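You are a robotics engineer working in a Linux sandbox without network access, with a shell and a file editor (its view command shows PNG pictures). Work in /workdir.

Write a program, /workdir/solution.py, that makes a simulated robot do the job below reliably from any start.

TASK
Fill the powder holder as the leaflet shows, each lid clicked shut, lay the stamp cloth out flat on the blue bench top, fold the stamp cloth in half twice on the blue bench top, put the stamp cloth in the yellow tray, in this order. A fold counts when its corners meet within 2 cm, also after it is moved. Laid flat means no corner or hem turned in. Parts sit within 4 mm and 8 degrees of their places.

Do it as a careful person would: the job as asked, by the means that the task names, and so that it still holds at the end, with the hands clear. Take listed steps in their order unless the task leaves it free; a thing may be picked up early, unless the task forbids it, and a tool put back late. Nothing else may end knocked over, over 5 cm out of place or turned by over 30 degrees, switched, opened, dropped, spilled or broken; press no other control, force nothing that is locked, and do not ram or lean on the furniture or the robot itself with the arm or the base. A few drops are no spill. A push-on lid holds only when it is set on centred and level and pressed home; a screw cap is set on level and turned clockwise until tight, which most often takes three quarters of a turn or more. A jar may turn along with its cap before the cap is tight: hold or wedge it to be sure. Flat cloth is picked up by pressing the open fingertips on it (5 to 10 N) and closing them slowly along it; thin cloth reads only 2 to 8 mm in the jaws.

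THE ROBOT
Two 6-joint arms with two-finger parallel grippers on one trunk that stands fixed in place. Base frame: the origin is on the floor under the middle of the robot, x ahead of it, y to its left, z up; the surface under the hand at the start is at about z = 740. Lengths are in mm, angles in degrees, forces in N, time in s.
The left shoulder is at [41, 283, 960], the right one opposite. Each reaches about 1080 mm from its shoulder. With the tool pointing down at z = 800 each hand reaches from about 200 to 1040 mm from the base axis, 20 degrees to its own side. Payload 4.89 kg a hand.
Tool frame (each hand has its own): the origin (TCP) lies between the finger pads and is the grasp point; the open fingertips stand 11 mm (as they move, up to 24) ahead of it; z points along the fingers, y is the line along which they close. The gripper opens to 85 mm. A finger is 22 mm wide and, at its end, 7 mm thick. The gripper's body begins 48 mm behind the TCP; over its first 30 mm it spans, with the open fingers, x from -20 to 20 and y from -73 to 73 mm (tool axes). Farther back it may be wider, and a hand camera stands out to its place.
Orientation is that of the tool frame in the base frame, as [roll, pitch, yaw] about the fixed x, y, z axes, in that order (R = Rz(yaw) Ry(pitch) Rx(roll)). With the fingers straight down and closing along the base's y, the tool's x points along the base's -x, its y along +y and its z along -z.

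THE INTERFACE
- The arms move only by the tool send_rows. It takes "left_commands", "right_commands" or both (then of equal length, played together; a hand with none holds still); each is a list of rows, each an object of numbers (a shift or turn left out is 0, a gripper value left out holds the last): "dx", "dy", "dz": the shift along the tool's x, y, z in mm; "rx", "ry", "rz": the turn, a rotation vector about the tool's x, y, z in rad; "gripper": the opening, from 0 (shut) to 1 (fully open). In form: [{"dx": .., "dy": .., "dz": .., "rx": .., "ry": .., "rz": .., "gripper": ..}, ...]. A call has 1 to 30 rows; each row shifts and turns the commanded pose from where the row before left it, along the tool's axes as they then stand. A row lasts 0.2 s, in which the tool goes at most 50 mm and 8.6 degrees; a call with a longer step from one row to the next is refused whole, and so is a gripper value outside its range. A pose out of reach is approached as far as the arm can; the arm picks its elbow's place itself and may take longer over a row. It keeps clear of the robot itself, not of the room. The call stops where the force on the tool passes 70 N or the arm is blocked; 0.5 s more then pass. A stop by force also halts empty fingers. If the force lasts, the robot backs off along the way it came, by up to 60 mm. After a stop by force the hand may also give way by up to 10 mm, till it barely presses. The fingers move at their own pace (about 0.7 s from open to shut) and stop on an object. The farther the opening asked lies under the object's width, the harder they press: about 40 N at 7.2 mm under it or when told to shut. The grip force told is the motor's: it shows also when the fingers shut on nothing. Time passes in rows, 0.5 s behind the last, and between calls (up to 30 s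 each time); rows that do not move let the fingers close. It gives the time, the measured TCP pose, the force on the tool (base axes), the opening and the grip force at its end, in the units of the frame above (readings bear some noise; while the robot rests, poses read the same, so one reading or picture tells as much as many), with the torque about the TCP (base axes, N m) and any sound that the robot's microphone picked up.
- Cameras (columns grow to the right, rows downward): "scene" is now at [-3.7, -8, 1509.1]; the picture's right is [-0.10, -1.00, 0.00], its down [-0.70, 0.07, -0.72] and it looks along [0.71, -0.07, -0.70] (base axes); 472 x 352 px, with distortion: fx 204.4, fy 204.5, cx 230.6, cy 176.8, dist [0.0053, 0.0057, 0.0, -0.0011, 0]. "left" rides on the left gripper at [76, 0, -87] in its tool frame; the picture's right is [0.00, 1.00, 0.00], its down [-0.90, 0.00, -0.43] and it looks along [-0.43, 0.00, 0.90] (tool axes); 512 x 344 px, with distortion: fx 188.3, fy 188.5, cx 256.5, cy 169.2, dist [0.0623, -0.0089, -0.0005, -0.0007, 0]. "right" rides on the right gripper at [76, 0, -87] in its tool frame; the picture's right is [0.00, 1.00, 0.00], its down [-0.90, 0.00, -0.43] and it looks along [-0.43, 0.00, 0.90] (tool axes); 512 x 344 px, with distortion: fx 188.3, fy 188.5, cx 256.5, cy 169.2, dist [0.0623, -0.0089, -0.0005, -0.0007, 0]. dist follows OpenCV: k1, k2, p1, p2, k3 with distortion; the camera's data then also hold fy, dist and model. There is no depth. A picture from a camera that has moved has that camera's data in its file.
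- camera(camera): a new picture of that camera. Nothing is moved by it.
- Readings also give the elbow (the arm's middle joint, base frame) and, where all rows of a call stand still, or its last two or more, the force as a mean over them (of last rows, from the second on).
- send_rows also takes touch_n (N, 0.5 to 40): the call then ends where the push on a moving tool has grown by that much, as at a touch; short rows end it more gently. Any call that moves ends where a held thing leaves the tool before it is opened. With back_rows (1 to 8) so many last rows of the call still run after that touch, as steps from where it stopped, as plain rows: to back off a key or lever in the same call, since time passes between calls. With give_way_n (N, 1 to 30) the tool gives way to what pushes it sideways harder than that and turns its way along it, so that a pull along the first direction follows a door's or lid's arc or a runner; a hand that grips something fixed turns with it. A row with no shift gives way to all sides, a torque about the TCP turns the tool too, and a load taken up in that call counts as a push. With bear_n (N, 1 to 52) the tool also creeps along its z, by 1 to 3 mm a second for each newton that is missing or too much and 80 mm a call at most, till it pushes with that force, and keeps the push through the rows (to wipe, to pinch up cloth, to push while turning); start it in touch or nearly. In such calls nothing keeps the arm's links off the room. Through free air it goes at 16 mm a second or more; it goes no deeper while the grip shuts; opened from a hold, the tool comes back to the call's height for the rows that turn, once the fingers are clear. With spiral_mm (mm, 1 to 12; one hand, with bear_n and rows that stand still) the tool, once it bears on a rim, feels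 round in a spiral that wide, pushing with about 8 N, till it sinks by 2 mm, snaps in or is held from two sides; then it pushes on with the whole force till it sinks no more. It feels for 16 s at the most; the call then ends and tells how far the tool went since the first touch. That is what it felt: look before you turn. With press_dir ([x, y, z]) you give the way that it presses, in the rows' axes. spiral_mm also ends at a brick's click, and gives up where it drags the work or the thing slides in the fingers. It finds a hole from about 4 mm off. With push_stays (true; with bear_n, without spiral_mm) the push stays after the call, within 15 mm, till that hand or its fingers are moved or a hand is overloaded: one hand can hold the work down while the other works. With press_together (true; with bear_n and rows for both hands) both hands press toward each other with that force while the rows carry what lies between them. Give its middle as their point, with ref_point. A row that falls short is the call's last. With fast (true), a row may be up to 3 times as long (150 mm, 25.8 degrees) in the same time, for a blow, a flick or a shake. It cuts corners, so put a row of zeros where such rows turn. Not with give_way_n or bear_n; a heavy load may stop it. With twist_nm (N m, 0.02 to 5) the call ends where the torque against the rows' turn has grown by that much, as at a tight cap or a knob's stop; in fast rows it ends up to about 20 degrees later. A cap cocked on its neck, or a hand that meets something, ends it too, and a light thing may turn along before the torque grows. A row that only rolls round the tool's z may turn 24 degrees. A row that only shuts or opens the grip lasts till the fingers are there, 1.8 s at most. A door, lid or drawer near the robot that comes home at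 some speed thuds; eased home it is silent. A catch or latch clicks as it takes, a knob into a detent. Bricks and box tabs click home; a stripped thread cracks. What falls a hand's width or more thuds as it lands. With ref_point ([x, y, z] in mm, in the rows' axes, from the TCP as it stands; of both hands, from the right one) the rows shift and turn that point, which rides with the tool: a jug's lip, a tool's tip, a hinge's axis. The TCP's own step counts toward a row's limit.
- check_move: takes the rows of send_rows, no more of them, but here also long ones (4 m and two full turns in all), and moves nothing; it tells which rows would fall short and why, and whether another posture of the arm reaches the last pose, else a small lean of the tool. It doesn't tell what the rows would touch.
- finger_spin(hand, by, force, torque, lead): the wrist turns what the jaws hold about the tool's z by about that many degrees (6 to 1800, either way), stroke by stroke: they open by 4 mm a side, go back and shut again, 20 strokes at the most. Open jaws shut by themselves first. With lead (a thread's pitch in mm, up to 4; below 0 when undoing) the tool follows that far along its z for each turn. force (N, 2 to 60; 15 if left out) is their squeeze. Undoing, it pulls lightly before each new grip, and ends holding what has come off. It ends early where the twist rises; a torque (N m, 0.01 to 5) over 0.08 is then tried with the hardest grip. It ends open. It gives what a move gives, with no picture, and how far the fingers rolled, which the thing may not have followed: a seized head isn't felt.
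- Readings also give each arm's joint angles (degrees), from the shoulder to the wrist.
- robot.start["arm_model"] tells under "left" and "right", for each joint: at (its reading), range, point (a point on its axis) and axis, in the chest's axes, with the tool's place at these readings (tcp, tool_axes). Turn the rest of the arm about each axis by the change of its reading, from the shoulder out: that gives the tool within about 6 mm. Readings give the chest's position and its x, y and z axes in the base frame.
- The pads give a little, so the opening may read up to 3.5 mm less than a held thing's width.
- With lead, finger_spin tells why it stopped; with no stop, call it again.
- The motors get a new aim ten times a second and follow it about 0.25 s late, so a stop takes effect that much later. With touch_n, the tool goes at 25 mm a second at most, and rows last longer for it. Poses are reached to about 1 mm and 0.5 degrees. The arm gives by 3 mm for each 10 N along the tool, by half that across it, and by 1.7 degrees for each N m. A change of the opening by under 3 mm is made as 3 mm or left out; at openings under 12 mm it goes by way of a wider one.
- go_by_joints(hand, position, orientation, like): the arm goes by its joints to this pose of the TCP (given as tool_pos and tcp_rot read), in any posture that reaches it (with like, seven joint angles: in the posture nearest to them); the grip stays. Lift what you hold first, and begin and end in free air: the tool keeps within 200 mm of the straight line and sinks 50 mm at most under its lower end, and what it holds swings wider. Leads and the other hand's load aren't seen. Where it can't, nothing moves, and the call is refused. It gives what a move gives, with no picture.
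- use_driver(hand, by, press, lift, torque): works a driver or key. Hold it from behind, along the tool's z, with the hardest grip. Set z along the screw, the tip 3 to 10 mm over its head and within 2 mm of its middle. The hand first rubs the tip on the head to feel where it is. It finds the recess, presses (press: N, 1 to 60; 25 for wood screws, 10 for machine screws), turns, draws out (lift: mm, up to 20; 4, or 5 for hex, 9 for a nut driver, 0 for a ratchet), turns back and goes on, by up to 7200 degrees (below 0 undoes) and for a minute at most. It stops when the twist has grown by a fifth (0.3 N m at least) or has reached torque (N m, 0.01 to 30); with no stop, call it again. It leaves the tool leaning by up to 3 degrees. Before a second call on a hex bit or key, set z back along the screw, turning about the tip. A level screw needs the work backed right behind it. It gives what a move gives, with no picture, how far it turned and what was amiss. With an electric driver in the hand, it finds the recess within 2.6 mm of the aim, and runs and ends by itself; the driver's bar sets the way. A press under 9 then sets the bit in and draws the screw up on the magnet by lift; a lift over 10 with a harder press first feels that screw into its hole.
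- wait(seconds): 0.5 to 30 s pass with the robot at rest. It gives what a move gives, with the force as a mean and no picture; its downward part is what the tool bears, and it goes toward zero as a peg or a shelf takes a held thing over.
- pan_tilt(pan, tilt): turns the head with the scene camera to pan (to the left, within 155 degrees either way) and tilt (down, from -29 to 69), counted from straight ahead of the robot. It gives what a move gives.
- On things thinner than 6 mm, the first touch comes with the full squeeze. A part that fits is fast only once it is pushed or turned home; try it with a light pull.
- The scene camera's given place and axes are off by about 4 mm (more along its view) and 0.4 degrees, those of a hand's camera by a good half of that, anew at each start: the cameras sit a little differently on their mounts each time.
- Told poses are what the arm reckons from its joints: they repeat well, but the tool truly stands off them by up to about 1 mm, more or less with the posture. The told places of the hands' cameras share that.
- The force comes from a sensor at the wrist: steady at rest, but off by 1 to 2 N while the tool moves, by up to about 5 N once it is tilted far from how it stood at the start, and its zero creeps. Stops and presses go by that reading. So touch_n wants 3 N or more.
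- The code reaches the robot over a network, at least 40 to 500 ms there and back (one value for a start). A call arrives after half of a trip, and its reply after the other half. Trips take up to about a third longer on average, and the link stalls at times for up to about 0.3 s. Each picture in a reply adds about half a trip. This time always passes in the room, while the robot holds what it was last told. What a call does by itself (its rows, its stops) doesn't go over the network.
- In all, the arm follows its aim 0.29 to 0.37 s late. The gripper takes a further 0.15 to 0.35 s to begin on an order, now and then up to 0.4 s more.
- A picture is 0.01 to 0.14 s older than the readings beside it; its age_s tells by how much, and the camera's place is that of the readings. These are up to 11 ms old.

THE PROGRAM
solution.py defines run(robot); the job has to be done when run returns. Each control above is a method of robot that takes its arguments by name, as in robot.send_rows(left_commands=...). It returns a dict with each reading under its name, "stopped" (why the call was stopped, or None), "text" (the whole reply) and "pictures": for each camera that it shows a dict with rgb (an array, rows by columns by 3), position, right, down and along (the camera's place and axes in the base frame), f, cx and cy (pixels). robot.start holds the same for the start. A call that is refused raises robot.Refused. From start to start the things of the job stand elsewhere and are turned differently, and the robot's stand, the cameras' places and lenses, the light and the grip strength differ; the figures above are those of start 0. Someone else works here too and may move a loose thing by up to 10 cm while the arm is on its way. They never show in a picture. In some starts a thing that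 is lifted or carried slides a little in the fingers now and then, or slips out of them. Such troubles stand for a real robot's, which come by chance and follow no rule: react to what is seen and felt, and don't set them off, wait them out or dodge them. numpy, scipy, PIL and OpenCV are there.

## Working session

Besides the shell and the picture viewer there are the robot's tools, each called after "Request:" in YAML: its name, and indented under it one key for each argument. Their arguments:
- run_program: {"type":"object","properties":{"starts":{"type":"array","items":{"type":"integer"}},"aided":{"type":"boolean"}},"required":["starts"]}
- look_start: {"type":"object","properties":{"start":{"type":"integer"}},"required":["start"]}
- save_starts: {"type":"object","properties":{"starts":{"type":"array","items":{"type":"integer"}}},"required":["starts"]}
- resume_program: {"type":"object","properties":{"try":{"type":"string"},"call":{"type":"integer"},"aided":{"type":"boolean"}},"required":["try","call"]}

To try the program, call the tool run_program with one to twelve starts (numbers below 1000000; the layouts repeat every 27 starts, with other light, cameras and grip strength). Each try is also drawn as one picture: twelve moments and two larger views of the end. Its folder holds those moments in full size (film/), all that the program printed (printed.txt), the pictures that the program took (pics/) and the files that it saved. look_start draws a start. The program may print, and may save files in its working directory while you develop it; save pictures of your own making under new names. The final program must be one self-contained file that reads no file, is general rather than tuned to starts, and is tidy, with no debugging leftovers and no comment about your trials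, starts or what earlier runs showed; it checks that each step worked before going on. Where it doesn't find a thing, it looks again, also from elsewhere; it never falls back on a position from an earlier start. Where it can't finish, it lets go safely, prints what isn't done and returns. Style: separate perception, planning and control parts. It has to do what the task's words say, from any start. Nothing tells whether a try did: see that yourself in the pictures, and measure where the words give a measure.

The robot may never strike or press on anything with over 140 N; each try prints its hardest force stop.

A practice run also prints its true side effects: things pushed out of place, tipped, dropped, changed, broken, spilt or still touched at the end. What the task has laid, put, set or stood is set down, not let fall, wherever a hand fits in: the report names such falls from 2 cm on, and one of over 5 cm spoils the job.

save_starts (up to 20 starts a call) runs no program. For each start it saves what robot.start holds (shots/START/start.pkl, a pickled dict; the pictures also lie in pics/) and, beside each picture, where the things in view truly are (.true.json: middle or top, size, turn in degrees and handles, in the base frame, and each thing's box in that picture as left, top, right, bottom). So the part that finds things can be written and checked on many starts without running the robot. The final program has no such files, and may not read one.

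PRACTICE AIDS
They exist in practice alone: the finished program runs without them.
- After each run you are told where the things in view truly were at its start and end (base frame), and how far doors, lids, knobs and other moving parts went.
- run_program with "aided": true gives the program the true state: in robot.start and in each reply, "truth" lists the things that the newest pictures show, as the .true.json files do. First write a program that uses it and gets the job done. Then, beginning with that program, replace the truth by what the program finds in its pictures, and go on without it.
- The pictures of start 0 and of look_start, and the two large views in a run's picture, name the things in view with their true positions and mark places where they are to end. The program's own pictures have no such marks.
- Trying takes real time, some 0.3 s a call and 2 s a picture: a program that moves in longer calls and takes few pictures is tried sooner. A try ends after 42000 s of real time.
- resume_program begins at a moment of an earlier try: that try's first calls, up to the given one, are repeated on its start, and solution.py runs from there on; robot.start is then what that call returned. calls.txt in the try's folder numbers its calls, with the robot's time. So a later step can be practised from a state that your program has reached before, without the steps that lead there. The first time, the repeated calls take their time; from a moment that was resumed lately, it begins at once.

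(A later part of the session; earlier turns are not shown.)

Request:
run_program:
  starts: [300,327,354,381,408,435,462,489]
  aided: true

```text
start 300: the program ran to its end; ended at 233 s after 86 calls; force stops 0; side effects: none; picture: runs/012_start300/film.png
truly, at the start (base frame, mm): powder holder middle [988.0, -119.0, 749.0], turned -109.0 degrees; champagne powder jar middle [879.0, 239.0, 757.0], turned 128.0 degrees; white powder jar middle [758.0, 338.0, 757.0], turned -137.0 degrees; teal powder jar middle [647.0, 134.0, 757.0], turned 59.0 degrees; ruby powder jar middle [745.0, 462.0, 757.0], turned 150.0 degrees; anti static dabber middle [818.0, 246.0, 776.0], turned -10.0 degrees; powder brush middle [890.0, 327.0, 776.0], turned -151.0 degrees; gold jar lid middle [666.0, 384.0, 746.0], turned -114.0 degrees; white jar lid middle [777.0, 105.0, 746.0], turned 163.0 degrees; teal jar lid middle [674.0, 243.0, 746.0], turned 117.0 degrees; red jar lid middle [746.0, 202.0, 746.0], turned -180.0 degrees; stamp cloth middle [724.0, -159.0, 755.0], its own corners [[732.0, -82.0, 742.0], [814.0, -104.0, 741.0], [791.0, -271.0, 746.0], [588.0, -231.0, 756.0]], 38% lying open; blue bench top top [869.0, -75.0, 740.0], turned -90.0 degrees; cloth tray top [786.0, -443.0, 744.0], turned -94.0 degrees; yellow tray middle [786.0, -443.0, 751.0], turned -94.0 degrees
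truly, at the end (base frame, mm): powder holder middle [988.0, -119.0, 749.0], turned -109.0 degrees; champagne powder jar middle [879.0, 239.0, 757.0], turned 128.0 degrees; white powder jar middle [758.0, 338.0, 757.0], turned -137.0 degrees; teal powder jar middle [647.0, 134.0, 757.0], turned 59.0 degrees; ruby powder jar middle [745.0, 462.0, 757.0], turned 150.0 degrees; anti static dabber middle [818.0, 246.0, 776.0], turned -10.0 degrees; powder brush middle [890.0, 327.0, 776.0], turned -151.0 degrees; gold jar lid middle [666.0, 384.0, 746.0], turned -114.0 degrees; white jar lid middle [777.0, 105.0, 746.0], turned 163.0 degrees; teal jar lid middle [674.0, 243.0, 746.0], turned 117.0 degrees; red jar lid middle [746.0, 202.0, 746.0], turned -180.0 degrees; stamp cloth middle [789.0, -439.0, 755.0], its own corners [[859.0, -486.0, 745.0], [852.0, -499.0, 751.0], [842.0, -517.0, 747.0], [835.0, -469.0, 746.0]], 24% lying open; blue bench top top [869.0, -75.0, 740.0], turned -90.0 degrees; cloth tray top [786.0, -443.0, 744.0], turned -94.0 degrees; yellow tray middle [786.0, -443.0, 751.0], turned -94.0 degrees

start 327: the program ran to its end; ended at 306 s after 109 calls; force stops 0; side effects: none; picture: runs/012_start327/film.png
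truly, at the start (base frame, mm): powder holder middle [988.0, -119.0, 749.0], turned -109.0 degrees; champagne powder jar middle [879.0, 239.0, 757.0], turned 128.0 degrees; white powder jar middle [758.0, 338.0, 757.0], turned -137.0 degrees; teal powder jar middle [647.0, 134.0, 757.0], turned 59.0 degrees; ruby powder jar middle [745.0, 462.0, 757.0], turned 150.0 degrees; anti static dabber middle [818.0, 246.0, 776.0], turned -10.0 degrees; powder brush middle [890.0, 327.0, 776.0], turned -151.0 degrees; gold jar lid middle [666.0, 384.0, 746.0], turned -114.0 degrees; white jar lid middle [777.0, 105.0, 746.0], turned 163.0 degrees; teal jar lid middle [674.0, 243.0, 746.0], turned 117.0 degrees; red jar lid middle [746.0, 202.0, 746.0], turned -180.0 degrees; stamp cloth middle [724.0, -159.0, 755.0], its own corners [[732.0, -82.0, 742.0], [814.0, -104.0, 741.0], [791.0, -271.0, 746.0], [588.0, -231.0, 756.0]], 38% lying open; blue bench top top [869.0, -75.0, 740.0], turned -90.0 degrees; cloth tray top [786.0, -443.0, 744.0], turned -94.0 degrees; yellow tray middle [786.0, -443.0, 751.0], turned -94.0 degrees; powder leaflet middle [1036.0, 312.0, 873.0], turned -89.0 degrees
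truly, at the end (base frame, mm): powder holder middle [988.0, -119.0, 749.0], turned -109.0 degrees; champagne powder jar middle [879.0, 239.0, 757.0], turned 128.0 degrees; white powder jar middle [758.0, 338.0, 757.0], turned -137.0 degrees; teal powder jar middle [647.0, 134.0, 757.0], turned 59.0 degrees; ruby powder jar middle [745.0, 462.0, 757.0], turned 150.0 degrees; anti static dabber middle [818.0, 246.0, 776.0], turned -10.0 degrees; powder brush middle [890.0, 327.0, 776.0], turned -151.0 degrees; gold jar lid middle [666.0, 384.0, 746.0], turned -114.0 degrees; white jar lid middle [777.0, 105.0, 746.0], turned 163.0 degrees; teal jar lid middle [674.0, 243.0, 746.0], turned 117.0 degrees; red jar lid middle [746.0, 202.0, 746.0], turned -180.0 degrees; stamp cloth middle [789.0, -446.0, 766.0], its own corners [[793.0, -449.0, 745.0], [810.0, -467.0, 762.0], [838.0, -507.0, 760.0], [786.0, -473.0, 745.0]], 14% lying open; blue bench top top [869.0, -75.0, 740.0], turned -90.0 degrees; cloth tray top [786.0, -443.0, 744.0], turned -94.0 degrees; yellow tray middle [786.0, -443.0, 751.0], turned -94.0 degrees

start 354: the program ran to its end; ended at 224 s after 83 calls; force stops 0; side effects: none; picture: runs/012_start354/film.png
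truly, at the start (base frame, mm): powder holder middle [988.0, -119.0, 749.0], turned -109.0 degrees; champagne powder jar middle [879.0, 239.0, 757.0], turned 128.0 degrees; white powder jar middle [758.0, 338.0, 757.0], turned -137.0 degrees; teal powder jar middle [647.0, 134.0, 757.0], turned 59.0 degrees; ruby powder jar middle [745.0, 462.0, 757.0], turned 150.0 degrees; anti static dabber middle [818.0, 246.0, 776.0], turned -10.0 degrees; powder brush middle [890.0, 327.0, 776.0], turned -151.0 degrees; gold jar lid middle [666.0, 384.0, 746.0], turned -114.0 degrees; white jar lid middle [777.0, 105.0, 746.0], turned 163.0 degrees; teal jar lid middle [674.0, 243.0, 746.0], turned 117.0 degrees; red jar lid middle [746.0, 202.0, 746.0], turned -180.0 degrees; stamp cloth middle [724.0, -159.0, 755.0], its own corners [[732.0, -82.0, 742.0], [814.0, -104.0, 741.0], [791.0, -271.0, 746.0], [588.0, -231.0, 756.0]], 38% lying open; blue bench top top [869.0, -75.0, 740.0], turned -90.0 degrees; cloth tray top [786.0, -443.0, 744.0], turned -94.0 degrees; powder leaflet middle [1036.0, 312.0, 873.0], turned -89.0 degrees; yellow tray middle [786.0, -443.0, 751.0], turned -94.0 degrees
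truly, at the end (base frame, mm): powder holder middle [988.0, -119.0, 749.0], turned -109.0 degrees; champagne powder jar middle [879.0, 239.0, 757.0], turned 128.0 degrees; white powder jar middle [758.0, 338.0, 757.0], turned -137.0 degrees; teal powder jar middle [647.0, 134.0, 757.0], turned 59.0 degrees; ruby powder jar middle [745.0, 462.0, 757.0], turned 150.0 degrees; anti static dabber middle [818.0, 246.0, 776.0], turned -10.0 degrees; powder brush middle [890.0, 327.0, 776.0], turned -151.0 degrees; gold jar lid middle [666.0, 384.0, 746.0], turned -114.0 degrees; white jar lid middle [777.0, 105.0, 746.0], turned 163.0 degrees; teal jar lid middle [674.0, 243.0, 746.0], turned 117.0 degrees; red jar lid middle [746.0, 202.0, 746.0], turned -180.0 degrees; stamp cloth middle [762.0, -448.0, 759.0], its own corners [[812.0, -495.0, 759.0], [827.0, -493.0, 745.0], [817.0, -505.0, 768.0], [779.0, -467.0, 745.0]], 23% lying open; blue bench top top [869.0, -75.0, 740.0], turned -90.0 degrees; cloth tray top [786.0, -443.0, 744.0], turned -94.0 degrees; yellow tray middle [786.0, -443.0, 751.0], turned -94.0 degrees; powder leaflet middle [1036.0, 312.0, 873.0], turned -89.0 degrees

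start 381: the program ran to its end; ended at 133 s after 44 calls; force stops 0; side effects: none; picture: runs/012_start381/film.png
truly, at the start (base frame, mm): powder holder middle [988.0, -119.0, 749.0], turned -109.0 degrees; champagne powder jar middle [879.0, 239.0, 757.0], turned 128.0 degrees; white powder jar middle [758.0, 338.0, 757.0], turned -137.0 degrees; teal powder jar middle [647.0, 134.0, 757.0], turned 59.0 degrees; ruby powder jar middle [745.0, 462.0, 757.0], turned 150.0 degrees; anti static dabber middle [818.0, 246.0, 776.0], turned -10.0 degrees; powder brush middle [890.0, 327.0, 776.0], turned -151.0 degrees; gold jar lid middle [666.0, 384.0, 746.0], turned -114.0 degrees; white jar lid middle [777.0, 105.0, 746.0], turned 163.0 degrees; teal jar lid middle [674.0, 243.0, 746.0], turned 117.0 degrees; red jar lid middle [746.0, 202.0, 746.0], turned -180.0 degrees; stamp cloth middle [724.0, -159.0, 755.0], its own corners [[732.0, -82.0, 742.0], [814.0, -104.0, 741.0], [791.0, -271.0, 746.0], [588.0, -231.0, 756.0]], 38% lying open; blue bench top top [869.0, -75.0, 740.0], turned -90.0 degrees; cloth tray top [786.0, -443.0, 744.0], turned -94.0 degrees; yellow tray middle [786.0, -443.0, 751.0], turned -94.0 degrees
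truly, at the end (base frame, mm): powder holder middle [988.0, -119.0, 749.0], turned -109.0 degrees; champagne powder jar middle [879.0, 239.0, 757.0], turned 128.0 degrees; white powder jar middle [758.0, 338.0, 757.0], turned -137.0 degrees; teal powder jar middle [647.0, 134.0, 757.0], turned 59.0 degrees; ruby powder jar middle [745.0, 462.0, 757.0], turned 150.0 degrees; anti static dabber middle [818.0, 246.0, 776.0], turned -10.0 degrees; powder brush middle [890.0, 327.0, 776.0], turned -151.0 degrees; gold jar lid middle [666.0, 384.0, 746.0], turned -114.0 degrees; white jar lid middle [777.0, 105.0, 746.0], turned 163.0 degrees; teal jar lid middle [674.0, 243.0, 746.0], turned 117.0 degrees; red jar lid middle [746.0, 202.0, 746.0], turned -180.0 degrees; stamp cloth middle [794.0, -433.0, 760.0], its own corners [[857.0, -487.0, 745.0], [852.0, -490.0, 746.0], [811.0, -514.0, 754.0], [849.0, -446.0, 750.0]], 22% lying open; blue bench top top [869.0, -75.0, 740.0], turned -90.0 degrees; cloth tray top [786.0, -443.0, 744.0], turned -94.0 degrees; yellow tray middle [786.0, -443.0, 751.0], turned -94.0 degrees; powder leaflet middle [1036.0, 312.0, 873.0], turned -89.0 degrees

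start 408: the program ran to its end; ended at 223 s after 82 calls; force stops 0; side effects: none; picture: runs/012_start408/film.png
truly, at the start (base frame, mm): powder holder middle [988.0, -119.0, 749.0], turned -109.0 degrees; champagne powder jar middle [879.0, 239.0, 757.0], turned 128.0 degrees; white powder jar middle [758.0, 338.0, 757.0], turned -137.0 degrees; teal powder jar middle [647.0, 134.0, 757.0], turned 59.0 degrees; ruby powder jar middle [745.0, 462.0, 757.0], turned 150.0 degrees; anti static dabber middle [818.0, 246.0, 776.0], turned -10.0 degrees; powder brush middle [890.0, 327.0, 776.0], turned -151.0 degrees; gold jar lid middle [666.0, 384.0, 746.0], turned -114.0 degrees; white jar lid middle [777.0, 105.0, 746.0], turned 163.0 degrees; teal jar lid middle [674.0, 243.0, 746.0], turned 117.0 degrees; red jar lid middle [746.0, 202.0, 746.0], turned -180.0 degrees; stamp cloth middle [724.0, -159.0, 755.0], its own corners [[732.0, -82.0, 742.0], [814.0, -104.0, 741.0], [791.0, -271.0, 746.0], [588.0, -231.0, 756.0]], 38% lying open; blue bench top top [869.0, -75.0, 740.0], turned -90.0 degrees; cloth tray top [786.0, -443.0, 744.0], turned -94.0 degrees; yellow tray middle [786.0, -443.0, 751.0], turned -94.0 degrees
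truly, at the end (base frame, mm): powder holder middle [988.0, -119.0, 749.0], turned -109.0 degrees; champagne powder jar middle [879.0, 239.0, 757.0], turned 128.0 degrees; white powder jar middle [758.0, 338.0, 757.0], turned -137.0 degrees; teal powder jar middle [647.0, 134.0, 757.0], turned 59.0 degrees; ruby powder jar middle [745.0, 462.0, 757.0], turned 150.0 degrees; anti static dabber middle [818.0, 246.0, 776.0], turned -10.0 degrees; powder brush middle [890.0, 327.0, 776.0], turned -151.0 degrees; gold jar lid middle [666.0, 384.0, 746.0], turned -114.0 degrees; white jar lid middle [777.0, 105.0, 746.0], turned 163.0 degrees; teal jar lid middle [674.0, 243.0, 746.0], turned 117.0 degrees; red jar lid middle [746.0, 202.0, 746.0], turned -180.0 degrees; stamp cloth middle [788.0, -444.0, 761.0], its own corners [[759.0, -449.0, 745.0], [782.0, -444.0, 762.0], [759.0, -519.0, 769.0], [749.0, -489.0, 745.0]], 21% lying open; blue bench top top [869.0, -75.0, 740.0], turned -90.0 degrees; cloth tray top [786.0, -443.0, 744.0], turned -94.0 degrees; yellow tray middle [786.0, -443.0, 751.0], turned -94.0 degrees

start 435: the program ran to its end; ended at 291 s after 97 calls; force stops 0; side effects: none; picture: runs/012_start435/film.png
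truly, at the start (base frame, mm): powder holder middle [988.0, -119.0, 749.0], turned -109.0 degrees; champagne powder jar middle [879.0, 239.0, 757.0], turned 128.0 degrees; white powder jar middle [758.0, 338.0, 757.0], turned -137.0 degrees; teal powder jar middle [647.0, 134.0, 757.0], turned 59.0 degrees; ruby powder jar middle [745.0, 462.0, 757.0], turned 150.0 degrees; anti static dabber middle [818.0, 246.0, 776.0], turned -10.0 degrees; powder brush middle [890.0, 327.0, 776.0], turned -151.0 degrees; gold jar lid middle [666.0, 384.0, 746.0], turned -114.0 degrees; white jar lid middle [777.0, 105.0, 746.0], turned 163.0 degrees; teal jar lid middle [674.0, 243.0, 746.0], turned 117.0 degrees; red jar lid middle [746.0, 202.0, 746.0], turned -180.0 degrees; stamp cloth middle [724.0, -159.0, 755.0], its own corners [[732.0, -82.0, 742.0], [814.0, -104.0, 741.0], [791.0, -271.0, 746.0], [588.0, -231.0, 756.0]], 38% lying open; blue bench top top [869.0, -75.0, 740.0], turned -90.0 degrees; cloth tray top [786.0, -443.0, 744.0], turned -94.0 degrees; yellow tray middle [786.0, -443.0, 751.0], turned -94.0 degrees
truly, at the end (base frame, mm): powder holder middle [988.0, -119.0, 749.0], turned -109.0 degrees; champagne powder jar middle [879.0, 239.0, 757.0], turned 128.0 degrees; white powder jar middle [758.0, 338.0, 757.0], turned -137.0 degrees; teal powder jar middle [647.0, 134.0, 757.0], turned 59.0 degrees; ruby powder jar middle [745.0, 462.0, 757.0], turned 150.0 degrees; anti static dabber middle [818.0, 246.0, 776.0], turned -10.0 degrees; powder brush middle [890.0, 327.0, 776.0], turned -151.0 degrees; gold jar lid middle [666.0, 384.0, 746.0], turned -114.0 degrees; white jar lid middle [777.0, 105.0, 746.0], turned 163.0 degrees; teal jar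 lid middle [674.0, 243.0, 746.0], turned 117.0 degrees; red jar lid middle [746.0, 202.0, 746.0], turned -180.0 degrees; stamp cloth middle [770.0, -433.0, 753.0], its own corners [[823.0, -499.0, 745.0], [806.0, -491.0, 745.0], [838.0, -494.0, 748.0], [805.0, -482.0, 757.0]], 26% lying open; blue bench top top [869.0, -75.0, 740.0], turned -90.0 degrees; cloth tray top [786.0, -443.0, 744.0], turned -94.0 degrees; yellow tray middle [786.0, -443.0, 751.0], turned -94.0 degrees; powder leaflet middle [1036.0, 312.0, 873.0], turned -89.0 degrees

start 462: the program ran to its end; ended at 268 s after 103 calls; force stops 0; side effects: none; picture: runs/012_start462/film.png
truly, at the start (base frame, mm): powder holder middle [988.0, -119.0, 749.0], turned -109.0 degrees; champagne powder jar middle [879.0, 239.0, 757.0], turned 128.0 degrees; white powder jar middle [758.0, 338.0, 757.0], turned -137.0 degrees; teal powder jar middle [647.0, 134.0, 757.0], turned 59.0 degrees; ruby powder jar middle [745.0, 462.0, 757.0], turned 150.0 degrees; anti static dabber middle [818.0, 246.0, 776.0], turned -10.0 degrees; powder brush middle [890.0, 327.0, 776.0], turned -151.0 degrees; gold jar lid middle [666.0, 384.0, 746.0], turned -114.0 degrees; white jar lid middle [777.0, 105.0, 746.0], turned 163.0 degrees; teal jar lid middle [674.0, 243.0, 746.0], turned 117.0 degrees; red jar lid middle [746.0, 202.0, 746.0], turned -180.0 degrees; stamp cloth middle [724.0, -159.0, 755.0], its own corners [[732.0, -82.0, 742.0], [814.0, -104.0, 741.0], [791.0, -271.0, 746.0], [588.0, -231.0, 756.0]], 38% lying open; blue bench top top [869.0, -75.0, 740.0], turned -90.0 degrees; cloth tray top [786.0, -443.0, 744.0], turned -94.0 degrees
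truly, at the end (base frame, mm): powder holder middle [988.0, -119.0, 749.0], turned -109.0 degrees; champagne powder jar middle [879.0, 239.0, 757.0], turned 128.0 degrees; white powder jar middle [758.0, 338.0, 757.0], turned -137.0 degrees; teal powder jar middle [647.0, 134.0, 757.0], turned 59.0 degrees; ruby powder jar middle [745.0, 462.0, 757.0], turned 150.0 degrees; anti static dabber middle [818.0, 246.0, 776.0], turned -10.0 degrees; powder brush middle [890.0, 327.0, 776.0], turned -151.0 degrees; gold jar lid middle [666.0, 384.0, 746.0], turned -114.0 degrees; white jar lid middle [777.0, 105.0, 746.0], turned 163.0 degrees; teal jar lid middle [674.0, 243.0, 746.0], turned 117.0 degrees; red jar lid middle [746.0, 202.0, 746.0], turned -180.0 degrees; stamp cloth middle [786.0, -449.0, 764.0], its own corners [[809.0, -509.0, 748.0], [823.0, -448.0, 750.0], [836.0, -523.0, 753.0], [776.0, -478.0, 753.0]], 17% lying open; blue bench top top [869.0, -75.0, 740.0], turned -90.0 degrees; cloth tray top [786.0, -443.0, 744.0], turned -94.0 degrees; yellow tray middle [786.0, -443.0, 751.0], turned -94.0 degrees

start 489: the program ran to its end; ended at 282 s after 101 calls; force stops 0; side effects: none; picture: runs/012_start489/film.png
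truly, at the start (base frame, mm): powder holder middle [988.0, -119.0, 749.0], turned -109.0 degrees; champagne powder jar middle [879.0, 239.0, 757.0], turned 128.0 degrees; white powder jar middle [758.0, 338.0, 757.0], turned -137.0 degrees; teal powder jar middle [647.0, 134.0, 757.0], turned 59.0 degrees; ruby powder jar middle [745.0, 462.0, 757.0], turned 150.0 degrees; anti static dabber middle [818.0, 246.0, 776.0], turned -10.0 degrees; powder brush middle [890.0, 327.0, 776.0], turned -151.0 degrees; gold jar lid middle [666.0, 384.0, 746.0], turned -114.0 degrees; white jar lid middle [777.0, 105.0, 746.0], turned 163.0 degrees; teal jar lid middle [674.0, 243.0, 746.0], turned 117.0 degrees; red jar lid middle [746.0, 202.0, 746.0], turned -180.0 degrees; stamp cloth middle [724.0, -159.0, 755.0], its own corners [[732.0, -82.0, 742.0], [814.0, -104.0, 741.0], [791.0, -271.0, 746.0], [588.0, -231.0, 756.0]], 38% lying open; blue bench top top [869.0, -75.0, 740.0], turned -90.0 degrees; cloth tray top [786.0, -443.0, 744.0], turned -94.0 degrees; powder leaflet middle [1036.0, 312.0, 873.0], turned -89.0 degrees
truly, at the end (base frame, mm): powder holder middle [988.0, -119.0, 749.0], turned -109.0 degrees; champagne powder jar middle [879.0, 239.0, 757.0], turned 128.0 degrees; white powder jar middle [758.0, 338.0, 757.0], turned -137.0 degrees; teal powder jar middle [647.0, 134.0, 757.0], turned 59.0 degrees; ruby powder jar middle [745.0, 462.0, 757.0], turned 150.0 degrees; anti static dabber middle [818.0, 246.0, 776.0], turned -10.0 degrees; powder brush middle [890.0, 327.0, 776.0], turned -151.0 degrees; gold jar lid middle [666.0, 384.0, 746.0], turned -114.0 degrees; white jar lid middle [777.0, 105.0, 746.0], turned 163.0 degrees; teal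 jar lid middle [674.0, 243.0, 746.0], turned 117.0 degrees; red jar lid middle [746.0, 202.0, 746.0], turned -180.0 degrees; stamp cloth middle [779.0, -446.0, 769.0], its own corners [[710.0, -486.0, 745.0], [727.0, -446.0, 792.0], [715.0, -455.0, 768.0], [780.0, -474.0, 759.0]], 13% lying open; blue bench top top [869.0, -75.0, 740.0], turned -90.0 degrees; yellow tray middle [786.0, -443.0, 751.0], turned -94.0 degrees
```

```bash
cd /workdir && cat tmp/pin.sh; for s in 300 327 354 381; do echo "== $s"; cat runs/012_start$s/log.txt | cut -c1-220; done
```

```text
for d in runs/$1_start*; do echo -n "== ${d##*start}"; grep -E "^(pinched|lifted|span|laid|fold. |carry)|^   !|Error" $d/log.txt | sed -E 's/ t=[^|]*//; s/\[[-0-9, ]*\] F=\[[-0-9.]*, [-0-9.]*, ([-0-9.]*)\]/\1/g; s/.*stopped in row [0-9]* \((.).*held.*/LOST-\1/; s/.*changed by as much.*/TOUCH/; s/\| [lr] //g' | sed -E '/^pinched/!s/ ?[-0-9.]+ w=/ /g' | cut -c1-130| tr '\n' ';' | sed 's/pinched/\n  P/g'; echo; grep -E "^   [0-9] " $d/log.txt | tail -${2:-2} | cut -c1-90; done
== 300
   00 [[732, -82, 2], [814, -104, 1], [791, -271, 6], [588, -231, 16]] open 0.4 top 784.0 sides [85, 169, 207, 208]
      seen 0.382 [188.0, 90.0, 213.0, 206.0] call 2.1
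pinched t=17.7/142 | l [811, -94, 766, -166, -10, 0] F=[-1.4, 4.9, 6.9] w=8.1 | r [772, -257, 765, -39, 0, 0] F=[-2.0, -0.6, 7.6] w=3.5
   ! 24.2 ["stopped in row 11 (left hand): the force on the tool changed by as much as was asked; the commanded pose now lies on the row's line, as far along as t"]
laid span 223 t=30.8/287 | l [830, 12, 771, -153, 0, 0] F=[-0.3, -1.0, 0.1] w=2.3 | r [829, -211, 770, -25, 0, 0] F=[-0.4, 0.7, -0.5] w=2.3
   01 [[606, 53, 1], [831, -2, 1], [856, -223, 2], [617, -240, 1]] open 0.9 top 756.0 sides [232, 222, 240, 293]
      seen 0.918 [246.0, 239.0, 291.0, 236.0] call 37.8
pinched t=47.2/386 | l [623, 32, 766, -48, 0, 0] F=[-1.1, -2.4, 6.0] w=2.3 | r [632, -222, 766, 51, 0, 0] F=[1.1, 2.2, 6.1] w=1.2
   02 [[600, 48, 6], [823, 0, 1], [846, -232, 1], [606, -234, 1]] open 0.9 top 759.0 sides [228, 233, 240, 282]
      seen 0.912 [255.0, 241.0, 281.0, 238.0] call 53.5
pinched t=67.7/532 | l [621, 27, 766, -42, 0, 0] F=[0.6, -5.0, 7.2] w=2.3 | r [627, -214, 766, 44, 0, 0] F=[-1.3, 4.4, 6.5] w=2.3
   ! 73.2 ["stopped in row 6 (left hand): the force on the tool changed by as much as was asked; the commanded pose now lies on the row's line, as far along as th"]
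laid span 232 t=79.3/661 | l [643, 18, 770, -43, 0, 1] F=[-0.5, -0.7, 0.2] w=2.3 | r [643, -217, 771, 42, 0, 0] F=[0.6, 0.0, 0.0] w=2.0
   03 [[618, 42, 19], [838, 24, 1], [856, -247, 1], [616, -239, 1]] open 0.9 top 759.0 sides [221, 272, 240, 282]
      seen 0.925 [270.0, 240.0, 283.0, 238.0] call 85.7
pinched t=100.3/827 | l [634, 27, 766, -47, 0, 0] F=[0.6, -2.2, 5.6] w=2.3 | r [636, -224, 766, 38, 0, 0] F=[0.2, 0.6, 8.2] w=0.0
   04 [[616, 45, 15], [834, 26, 1], [849, -250, 1], [611, -243, 1]] open 0.9 top 755.0 sides [219, 276, 238, 288]
      seen 0.952 [271.0, 240.0, 289.0, 237.0] call 107.0
pinched t=119.0/941 | l [634, 24, 766, -47, 0, 0] F=[0.2, -4.5, 7.7] w=2.3 | r [630, -221, 766, 44, 0, 0] F=[-1.3, 4.9, 5.2] w=1.7
   ! 124.5 ["stopped in row 7 (left hand): the force on the tool changed by as much as was asked; the commanded pose now lies on the row's line, as far along as th"]
laid span 236 t=130.7/1063 | l [642, 19, 772, -46, 0, 0] F=[0.8, -0.9, -0.1] w=2.3 | r [643, -218, 771, 45, 0, 0] F=[0.8, 0.3, -0.3] w=1.7
   05 [[619, 37, 18], [849, 44, 1], [855, -250, 1], [617, -242, 1]] open 0.9 top 759.0 sides [231, 294, 238, 280]
      seen 0.923 [291.0, 229.0, 282.0, 236.0] call 137.1
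smooth 2
   06 [[603, 39, 3], [844, 41, 1], [854, -250, 1], [608, -257, 1]] open 1.0 top 748.0 sides [241, 291, 246, 296]
      seen 1.007 [289.0, 239.0, 294.0, 244.0] call 150.3
pinched t=160.6/1243 | l [630, -112, 767, 1, 10, 0] F=[-1.1, 3.0, 8.7] w=2.0 | r [837, -106, 765, 1, 0, 0] F=[-2.1, 1.0, 8.2] w=2.3
fold. up t=163.3/1276 | l [632, -202, 925, 1, 10, 0] F=[0.2, 1.2, -0.9] w=2.0 | r [839, -196, 924, 0, 0, 0] F=[-0.1, -0.1, -1.2] w=2.3
   up [[609, -201, 26], [844, -215, 31], [854, -217, 28], [612, -208, 28]] open 0.1 top 914.0 sides [235, 11, 242, 8]
   07 [[606, -145, 1], [849, -141, 8], [853, -151, 11], [610, -155, 1]] open 0.5 top 757.0 sides [243, 11, 243, 11]
      seen 0.515 [245.0, 144.0, 250.0, 144.0] call 174.4
pinched t=189.1/1514 | l [730, -30, 768, -89, 10, 0] F=[0.8, -3.0, 6.7] w=4.9 | r [730, -142, 767, 91, 0, 0] F=[1.0, 1.3, 6.3] w=4.9
fold. up t=191.6/1549 | l [820, -27, 902, -89, 10, 0] F=[0.3, -1.4, -1.2] w=4.3 | r [820, -140, 900, 91, 0, 0] F=[0.0, 0.9, -1.5] w=4.3
   up [[807, -127, 28], [843, -135, 35], [845, -143, 35], [805, -133, 45]] open 0.1 top 896.0 sides [38, 8, 42, 18]
   08 [[768, -116, 1], [774, -134, 4], [778, -144, 5], [749, -128, 1]] open 0.3 top 783.0 sides [19, 11, 33, 22]
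      seen 0.266 [144.0, 123.0, 149.0, 122.0] call 202.2
pinched t=216.5/1803 | r [658, -80, 768, 4, 0, 0] F=[-0.3, -0.4, 6.6] w=6.7
carry t=218.9/1832 | r [659, -81, 914, 4, 0, 0] F=[0.8, -0.4, -1.4] w=4.1
   carry [[748, -106, 67], [745, -110, 74], [734, -113, 67], [695, -97, 50]] open 0.1 top 913.0 sides [9, 13, 45, 56]
   in [[858, -485, 6], [849, -498, 13], [836, -516, 9], [835, -469, 6]] open 0.2 top 784.0 sides [17, 23, 47, 28]
   09 [[859, -486, 5], [852, -499, 11], [842, -517, 7], [835, -469, 6]] open 0.2 top 782.0 sides [16, 21, 49, 29]
      seen 0.236 [146.0, 122.0, 111.0, 116.0] call 233.2
END real 1975.1
== 327
   00 [[732, -82, 2], [814, -104, 1], [791, -271, 6], [588, -231, 16]] open 0.4 top 784.0 sides [85, 169, 207, 208]
      seen 0.371 [185.0, 88.0, 211.0, 203.0] call 2.0
pinched t=19.0/195 | l [799, -98, 766, 13, 0, 0] F=[-0.5, 1.0, 6.7] w=4.4 | r [769, -255, 766, 139, 0, 0] F=[-0.7, -0.4, 7.0] w=3.6
   ! 25.3 ["stopped in row 6 (right hand): the force on the tool changed by as much as was asked; the commanded pose now lies on the row's line, as far along as t"]
laid span 185 t=32.1/400 | l [829, -8, 771, 24, 0, 0] F=[0.0, -0.4, 1.3] w=3.6 | r [831, -194, 772, 150, 0, 0] F=[-1.2, 0.2, -0.3] w=3.6
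   01 [[744, 16, 5], [841, -13, 1], [851, -233, 4], [614, -180, 6]] open 0.6 top 777.0 sides [101, 220, 243, 235]
      seen 0.572 [239.0, 145.0, 191.0, 238.0] call 41.1
pinched t=57.3/610 | l [827, -7, 765, 33, 0, 0] F=[1.0, -4.0, 6.1] w=6.0 | r [832, -212, 766, 132, 0, -1] F=[-1.8, 4.2, 7.8] w=2.0
   ! 62.3 ["stopped in row 3 (right hand): the force on the tool changed by as much as was asked; the commanded pose now lies on the row's line, as far along as t"]
laid span 200 t=69.1/770 | l [830, 2, 771, 32, 0, 0] F=[-0.1, -1.9, -0.1] w=6.0 | r [831, -201, 772, 130, 0, 0] F=[-0.9, 1.0, -0.2] w=2.0
   02 [[681, 10, 1], [836, 2, 1], [863, -216, 1], [620, -183, 1]] open 0.7 top 771.0 sides [155, 220, 245, 202]
      seen 0.652 [235.0, 156.0, 240.0, 238.0] call 78.0
pinched t=93.4/946 | l [831, 3, 765, -143, 0, 0] F=[1.4, -1.9, 7.0] w=4.8 | r [840, -198, 766, -44, 0, 0] F=[-2.6, 1.8, 8.1] w=2.4
   ! 98.5 ["stopped in row 3 (right hand): the force on the tool changed by as much as was asked; the commanded pose now lies on the row's line, as far along as t"]
laid span 200 t=105.3/1096 | l [831, 0, 771, -145, 0, 0] F=[0.1, -0.5, 0.5] w=4.8 | r [830, -201, 771, -47, 0, 0] F=[-0.4, 0.5, -0.1] w=2.4
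   03 [[686, 7, 1], [834, 3, 1], [861, -218, 1], [619, -183, 1]] open 0.6 top 773.0 sides [148, 223, 245, 201]
      seen 0.637 [154.0, 239.0, 237.0, 229.0] call 114.2
pinched t=125.1/1229 | l [834, -4, 765, 29, 0, -1] F=[1.0, -1.5, 7.7] w=4.4 | r [838, -199, 766, 134, 0, 0] F=[-2.2, 1.9, 6.8] w=2.0
   ! 130.2 ["stopped in row 3 (left hand): the force on the tool changed by as much as was asked; the commanded pose now lies on the row's line, as far along as th"]
laid span 195 t=137.0/1401 | l [830, -1, 771, 28, 0, 0] F=[-0.1, -1.1, -0.1] w=4.4 | r [830, -199, 770, 132, 0, 0] F=[-0.5, 0.8, -0.5] w=2.0
   04 [[689, 4, 1], [829, 7, 1], [859, -226, 1], [620, -187, 1]] open 0.7 top 772.0 sides [140, 235, 242, 203]
      seen 0.656 [232.0, 154.0, 241.0, 234.0] call 146.1
pinched t=161.7/1599 | l [836, -8, 765, 28, 0, -1] F=[1.3, -4.4, 7.3] w=4.4 | r [835, -208, 766, 133, 0, 0] F=[-1.4, 2.8, 7.0] w=4.0
   ! 167.3 ["stopped in row 3 (left hand): the force on the tool changed by as much as was asked; the commanded pose now lies on the row's line, as far along as th"]
laid span 195 t=174.1/1763 | l [831, -1, 771, 28, 0, 0] F=[-0.2, -1.4, -0.1] w=4.4 | r [831, -198, 772, 133, 0, 0] F=[-0.3, 0.6, 0.0] w=2.4
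   05 [[690, 6, 1], [825, 6, 1], [860, -213, 2], [621, -183, 1]] open 0.6 top 775.0 sides [135, 222, 241, 201]
      seen 0.623 [227.0, 146.0, 239.0, 234.0] call 183.2
pinched t=198.9/1944 | l [832, 0, 765, 32, 0, 0] F=[1.9, -2.1, 6.0] w=4.8 | r [837, -195, 766, 135, 0, -1] F=[0.4, 1.9, 7.9] w=4.4
   ! 204.6 ["stopped in row 3 (right hand): the force on the tool changed by as much as was asked; the commanded pose now lies on the row's line, as far along as t"]
laid span 194 t=211.5/2104 | l [829, -2, 772, 32, 0, 0] F=[0.2, -0.7, -0.2] w=4.4 | r [830, -199, 772, 133, 0, 0] F=[-0.6, 0.8, -0.7] w=2.0
   06 [[687, 1, 1], [824, 3, 1], [861, -224, 2], [621, -191, 1]] open 0.7 top 774.0 sides [137, 230, 242, 203]
      seen 0.652 [235.0, 150.0, 241.0, 235.0] call 220.4
pinched t=235.8/2298 | l [668, -84, 767, -8, 20, 0] F=[0.1, -2.4, 7.1] w=2.4 | r [835, -114, 766, -8, 0, 0] F=[-1.1, -0.8, 7.6] w=2.8
fold. up t=238.4/2331 | l [655, -174, 893, -8, 20, 0] F=[1.2, -0.8, -0.5] w=2.4 | r [821, -204, 892, -9, 0, 0] F=[-0.6, -0.3, -0.2] w=2.8
   up [[639, -115, 1], [843, -139, 9], [846, -209, 28], [648, -166, 35]] open 0.3 top 887.0 sides [206, 73, 203, 62]
   07 [[648, -64, 1], [851, -103, 2], [860, -159, 1], [632, -106, 2]] open 0.4 top 776.0 sides [207, 57, 234, 45]
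      seen 0.343 [204.0, 103.0, 229.0, 108.0] call 249.3
pinched t=265.5/2610 | l [758, -49, 769, -104, 20, 1] F=[-1.2, -1.4, 7.4] w=3.2 | r [746, -130, 767, 77, 1, 0] F=[1.8, 1.2, 6.8] w=5.2
fold. up t=267.9/2651 | l [816, -62, 890, -104, 20, 0] F=[-0.4, 0.2, 0.2] w=3.2 | r [804, -143, 887, 77, 0, 0] F=[0.4, 0.6, -0.6] w=4.8
   up [[801, -102, 35], [814, -115, 48], [855, -158, 56], [788, -129, 33]] open 0.1 top 906.0 sides [23, 60, 77, 30]
   08 [[753, -77, 1], [733, -95, 15], [755, -141, 13], [750, -104, 4]] open 0.2 top 792.0 sides [30, 51, 38, 27]
      seen 0.200 [105.0, 120.0, 122.0, 110.0] call 278.7
pinched t=289.4/2916 | r [698, -75, 772, 94, 0, -1] F=[2.2, 1.0, 8.6] w=12.4
carry t=291.8/2955 | r [698, -75, 917, 94, 0, 0] F=[-0.4, 0.5, -1.3] w=11.2
   carry [[704, -82, 137], [705, -99, 156], [749, -120, 150], [702, -106, 132]] open 0.1 top 936.0 sides [26, 49, 52, 25]
   in [[792, -450, 6], [790, -467, 26], [830, -495, 21], [786, -473, 5]] open 0.1 top 805.0 sides [26, 49, 52, 24]
   09 [[793, -449, 5], [810, -467, 22], [838, -507, 20], [786, -473, 5]] open 0.1 top 796.0 sides [30, 49, 64, 25]
      seen 0.124 [127.0, 63.0, 105.0, 89.0] call 305.9
END real 3133.5
== 354
   00 [[732, -82, 2], [814, -104, 1], [791, -271, 6], [588, -231, 16]] open 0.4 top 784.0 sides [85, 169, 207, 208]
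      seen 0.378 [186.0, 90.0, 212.0, 205.0] call 1.9
pinched t=18.6/160 | l [816, -94, 766, 12, 10, 0] F=[-1.4, 1.7, 7.8] w=2.1 | r [776, -255, 766, 139, 0, 0] F=[-1.1, -0.5, 5.9] w=3.2
   ! 24.6 ["stopped in row 10 (left hand): the force on the tool changed by as much as was asked; the commanded pose now lies on the row's line, as far along as t"]
laid span 213 t=31.2/313 | l [830, 6, 772, 25, 0, 0] F=[-0.1, -0.7, 0.1] w=2.1 | r [830, -207, 772, 153, 0, 0] F=[-0.6, 0.0, 0.4] w=3.2
   01 [[589, 8, 1], [823, -6, 1], [851, -226, 1], [614, -248, 1]] open 0.9 top 759.0 sides [234, 222, 238, 257]
      seen 0.871 [241.0, 249.0, 268.0, 233.0] call 37.8
pinched t=47.8/432 | l [612, 6, 766, -42, 0, 0] F=[0.6, -2.8, 7.4] w=2.1 | r [632, -227, 766, 52, 0, 0] F=[-1.3, 2.5, 6.6] w=1.1
   02 [[588, 12, 1], [818, -5, 1], [844, -234, 1], [603, -245, 1]] open 0.9 top 757.0 sides [231, 230, 241, 257]
      seen 0.876 [251.0, 245.0, 270.0, 237.0] call 54.0
pinched t=64.2/550 | l [612, 7, 766, -42, 0, 0] F=[-0.7, -2.1, 6.4] w=2.5 | r [627, -224, 766, 47, 0, 0] F=[-1.4, 2.2, 8.9] w=0.0
   03 [[585, 10, 1], [812, -4, 1], [833, -238, 1], [591, -239, 1]] open 0.8 top 757.0 sides [227, 235, 242, 249]
      seen 0.861 [253.0, 246.0, 258.0, 237.0] call 70.6
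pinched t=81.0/681 | l [616, 5, 766, -31, 0, 0] F=[0.8, -2.6, 8.1] w=2.5 | r [619, -214, 766, 45, 0, 0] F=[-2.8, 1.1, 8.2] w=0.8
   04 [[586, 26, 4], [806, -4, 1], [822, -239, 1], [581, -228, -2]] open 0.8 top 763.0 sides [222, 236, 241, 254]
      seen 0.828 [255.0, 236.0, 250.0, 236.0] call 88.0
pinched t=103.0/876 | l [798, -4, 766, -145, 0, 1] F=[1.5, -4.9, 5.6] w=5.1 | r [798, -211, 767, -43, 0, 0] F=[-1.1, 3.7, 7.1] w=4.4
   ! 108.1 ["stopped in row 3 (left hand): the force on the tool changed by as much as was asked; the commanded pose now lies on the row's line, as far along as th"]
laid span 204 t=114.7/1016 | l [830, 2, 772, -145, 0, 0] F=[-0.1, -0.3, 0.7] w=2.9 | r [830, -201, 772, -43, 0, 0] F=[-0.5, -0.1, 0.0] w=2.5
   05 [[622, -11, 2], [824, 21, 6], [861, -213, 3], [623, -221, 1]] open 0.8 top 765.0 sides [205, 237, 238, 210]
      seen 0.795 [234.0, 237.0, 250.0, 233.0] call 121.5
pinched t=136.6/1187 | l [644, 13, 767, -47, 0, 0] F=[1.4, -2.6, 6.2] w=2.5 | r [645, -202, 766, 46, 0, 0] F=[-1.5, 1.6, 8.8] w=0.0
   06 [[623, -14, 1], [824, 21, 6], [854, -222, 1], [614, -212, 1]] open 0.8 top 760.0 sides [204, 245, 240, 198]
      seen 0.800 [243.0, 241.0, 237.0, 236.0] call 142.9
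pinched t=154.8/1312 | l [647, -96, 767, -3, 10, 0] F=[-0.4, -0.7, 6.3] w=2.5 | r [844, -100, 766, -3, 0, 0] F=[-1.3, 1.1, 6.6] w=2.5
fold. up t=157.3/1344 | l [642, -186, 901, -3, 10, 0] F=[0.4, -0.3, -0.3] w=2.5 | r [839, -190, 900, -3, 0, 0] F=[-0.9, -0.1, -0.3] w=2.5
   up [[615, -142, 2], [845, -143, 6], [856, -190, 38], [631, -182, 36]] open 0.2 top 891.0 sides [230, 58, 225, 55]
   07 [[620, -84, 1], [843, -97, 1], [861, -143, 15], [621, -127, 2]] open 0.4 top 768.0 sides [223, 51, 241, 43]
      seen 0.411 [238.0, 100.0, 252.0, 118.0] call 168.0
pinched t=184.6/1600 | l [748, -38, 768, -90, 20, 0] F=[2.0, -0.2, 7.2] w=4.0 | r [744, -124, 767, 91, 0, 0] F=[-1.3, 0.3, 5.9] w=2.5
fold. up t=187.1/1633 | l [837, -38, 903, -90, 20, 0] F=[0.8, -0.2, -0.1] w=3.6 | r [834, -124, 902, 91, 0, 0] F=[-1.0, -0.6, -0.6] w=2.5
   up [[837, -89, 1], [857, -92, 17], [868, -122, 41], [800, -148, 62]] open 0.1 top 898.0 sides [26, 40, 76, 93]
   08 [[795, -101, 24], [791, -109, 1], [791, -130, 26], [721, -126, 2]] open 0.2 top 780.0 sides [25, 33, 74, 81]
      seen 0.228 [104.0, 110.0, 135.0, 127.0] call 197.4
pinched t=206.9/1819 | r [685, -65, 769, 89, 0, -1] F=[-1.0, 0.4, 8.8] w=8.0
carry t=209.2/1852 | r [686, -65, 915, 89, 0, 0] F=[-0.8, -0.7, -0.7] w=3.6
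   carry [[715, -125, 42], [717, -119, 51], [739, -123, 88], [650, -102, 86]] open 0.1 top 933.0 sides [11, 43, 91, 82]
   in [[804, -495, 24], [827, -493, 5], [807, -504, 28], [779, -467, 6]] open 0.2 top 802.0 sides [30, 32, 51, 42]
   09 [[812, -495, 19], [827, -493, 5], [817, -505, 28], [779, -467, 5]] open 0.2 top 789.0 sides [21, 28, 58, 45]
      seen 0.230 [95.0, 119.0, 136.0, 123.0] call 223.7
END real 2004.7
== 381
   00 [[732, -82, 2], [814, -104, 1], [791, -271, 6], [588, -231, 16]] open 0.4 top 784.0 sides [85, 169, 207, 208]
      seen 0.387 [188.0, 90.0, 215.0, 208.0] call 2.5
pinched t=19.9/162 | l [812, -98, 766, 12, 10, 0] F=[-0.4, 1.2, 7.5] w=1.5 | r [776, -261, 766, 139, 0, 0] F=[1.0, -0.6, 5.7] w=3.6
   ! 27.2 ["stopped in row 11 (right hand): the force on the tool changed by as much as was asked; the commanded pose now lies on the row's line, as far along as "]
laid span 223 t=33.9/334 | l [830, 12, 771, 25, 0, 0] F=[-0.3, -0.1, 0.4] w=1.5 | r [830, -212, 772, 151, 0, 0] F=[0.3, -0.4, -0.3] w=2.9
   01 [[601, 37, 1], [837, 49, 10], [861, -236, 11], [620, -253, 1]] open 1.0 top 751.0 sides [236, 286, 242, 291]
      seen 1.013 [292.0, 239.0, 291.0, 245.0] call 43.4
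FLAT
pinched t=61.9/542 | l [629, -114, 767, 4, 10, 0] F=[-0.3, 1.1, 8.6] w=2.5 | r [839, -97, 766, 4, 0, 0] F=[-0.5, 1.0, 7.1] w=3.6
fold. up t=64.6/581 | l [635, -203, 925, 4, 10, 0] F=[0.5, -1.0, -0.3] w=2.5 | r [845, -188, 925, 4, 0, 0] F=[0.4, -0.5, -0.2] w=2.5
   up [[615, -206, 27], [850, -191, 28], [855, -209, 32], [617, -207, 29]] open 0.1 top 915.0 sides [235, 19, 238, 3]
   02 [[610, -155, 2], [853, -137, 1], [854, -139, 14], [614, -159, 2]] open 0.5 top 755.0 sides [244, 13, 241, 6]
      seen 0.521 [246.0, 145.0, 251.0, 144.0] call 75.6
pinched t=94.0/874 | l [725, -31, 767, -85, 10, 0] F=[0.8, 0.6, 8.9] w=4.4 | r [735, -143, 767, 95, 0, 0] F=[-0.8, -0.7, 6.6] w=4.4
fold. up t=96.5/907 | l [813, -22, 901, -85, 10, 0] F=[0.3, 0.0, 0.1] w=4.4 | r [826, -136, 903, 95, 0, 0] F=[-0.2, 0.0, 0.1] w=4.4
   up [[811, -128, 30], [833, -125, 32], [849, -136, 52], [808, -139, 49]] open 0.1 top 908.0 sides [22, 28, 41, 22]
   03 [[774, -132, 1], [776, -130, 2], [760, -146, 17], [746, -146, 1]] open 0.3 top 768.0 sides [3, 27, 21, 31]
      seen 0.281 [143.0, 125.0, 150.0, 123.0] call 107.1
pinched t=116.6/1080 | r [647, -93, 768, 6, 0, 0] F=[1.0, -0.7, 6.9] w=8.4
carry t=119.0/1110 | r [647, -93, 915, 6, 0, 0] F=[-0.1, -0.4, -0.4] w=6.5
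   carry [[713, -113, 52], [720, -123, 62], [712, -141, 92], [685, -114, 40]] open 0.1 top 906.0 sides [16, 36, 65, 30]
   in [[857, -486, 5], [846, -492, 5], [810, -509, 18], [848, -452, 15]] open 0.2 top 797.0 sides [13, 42, 69, 37]
   04 [[857, -487, 5], [852, -490, 6], [811, -514, 14], [849, -446, 10]] open 0.2 top 785.0 sides [6, 48, 78, 42]
      seen 0.220 [122.0, 111.0, 102.0, 116.0] call 133.0
END real 1250.4
```

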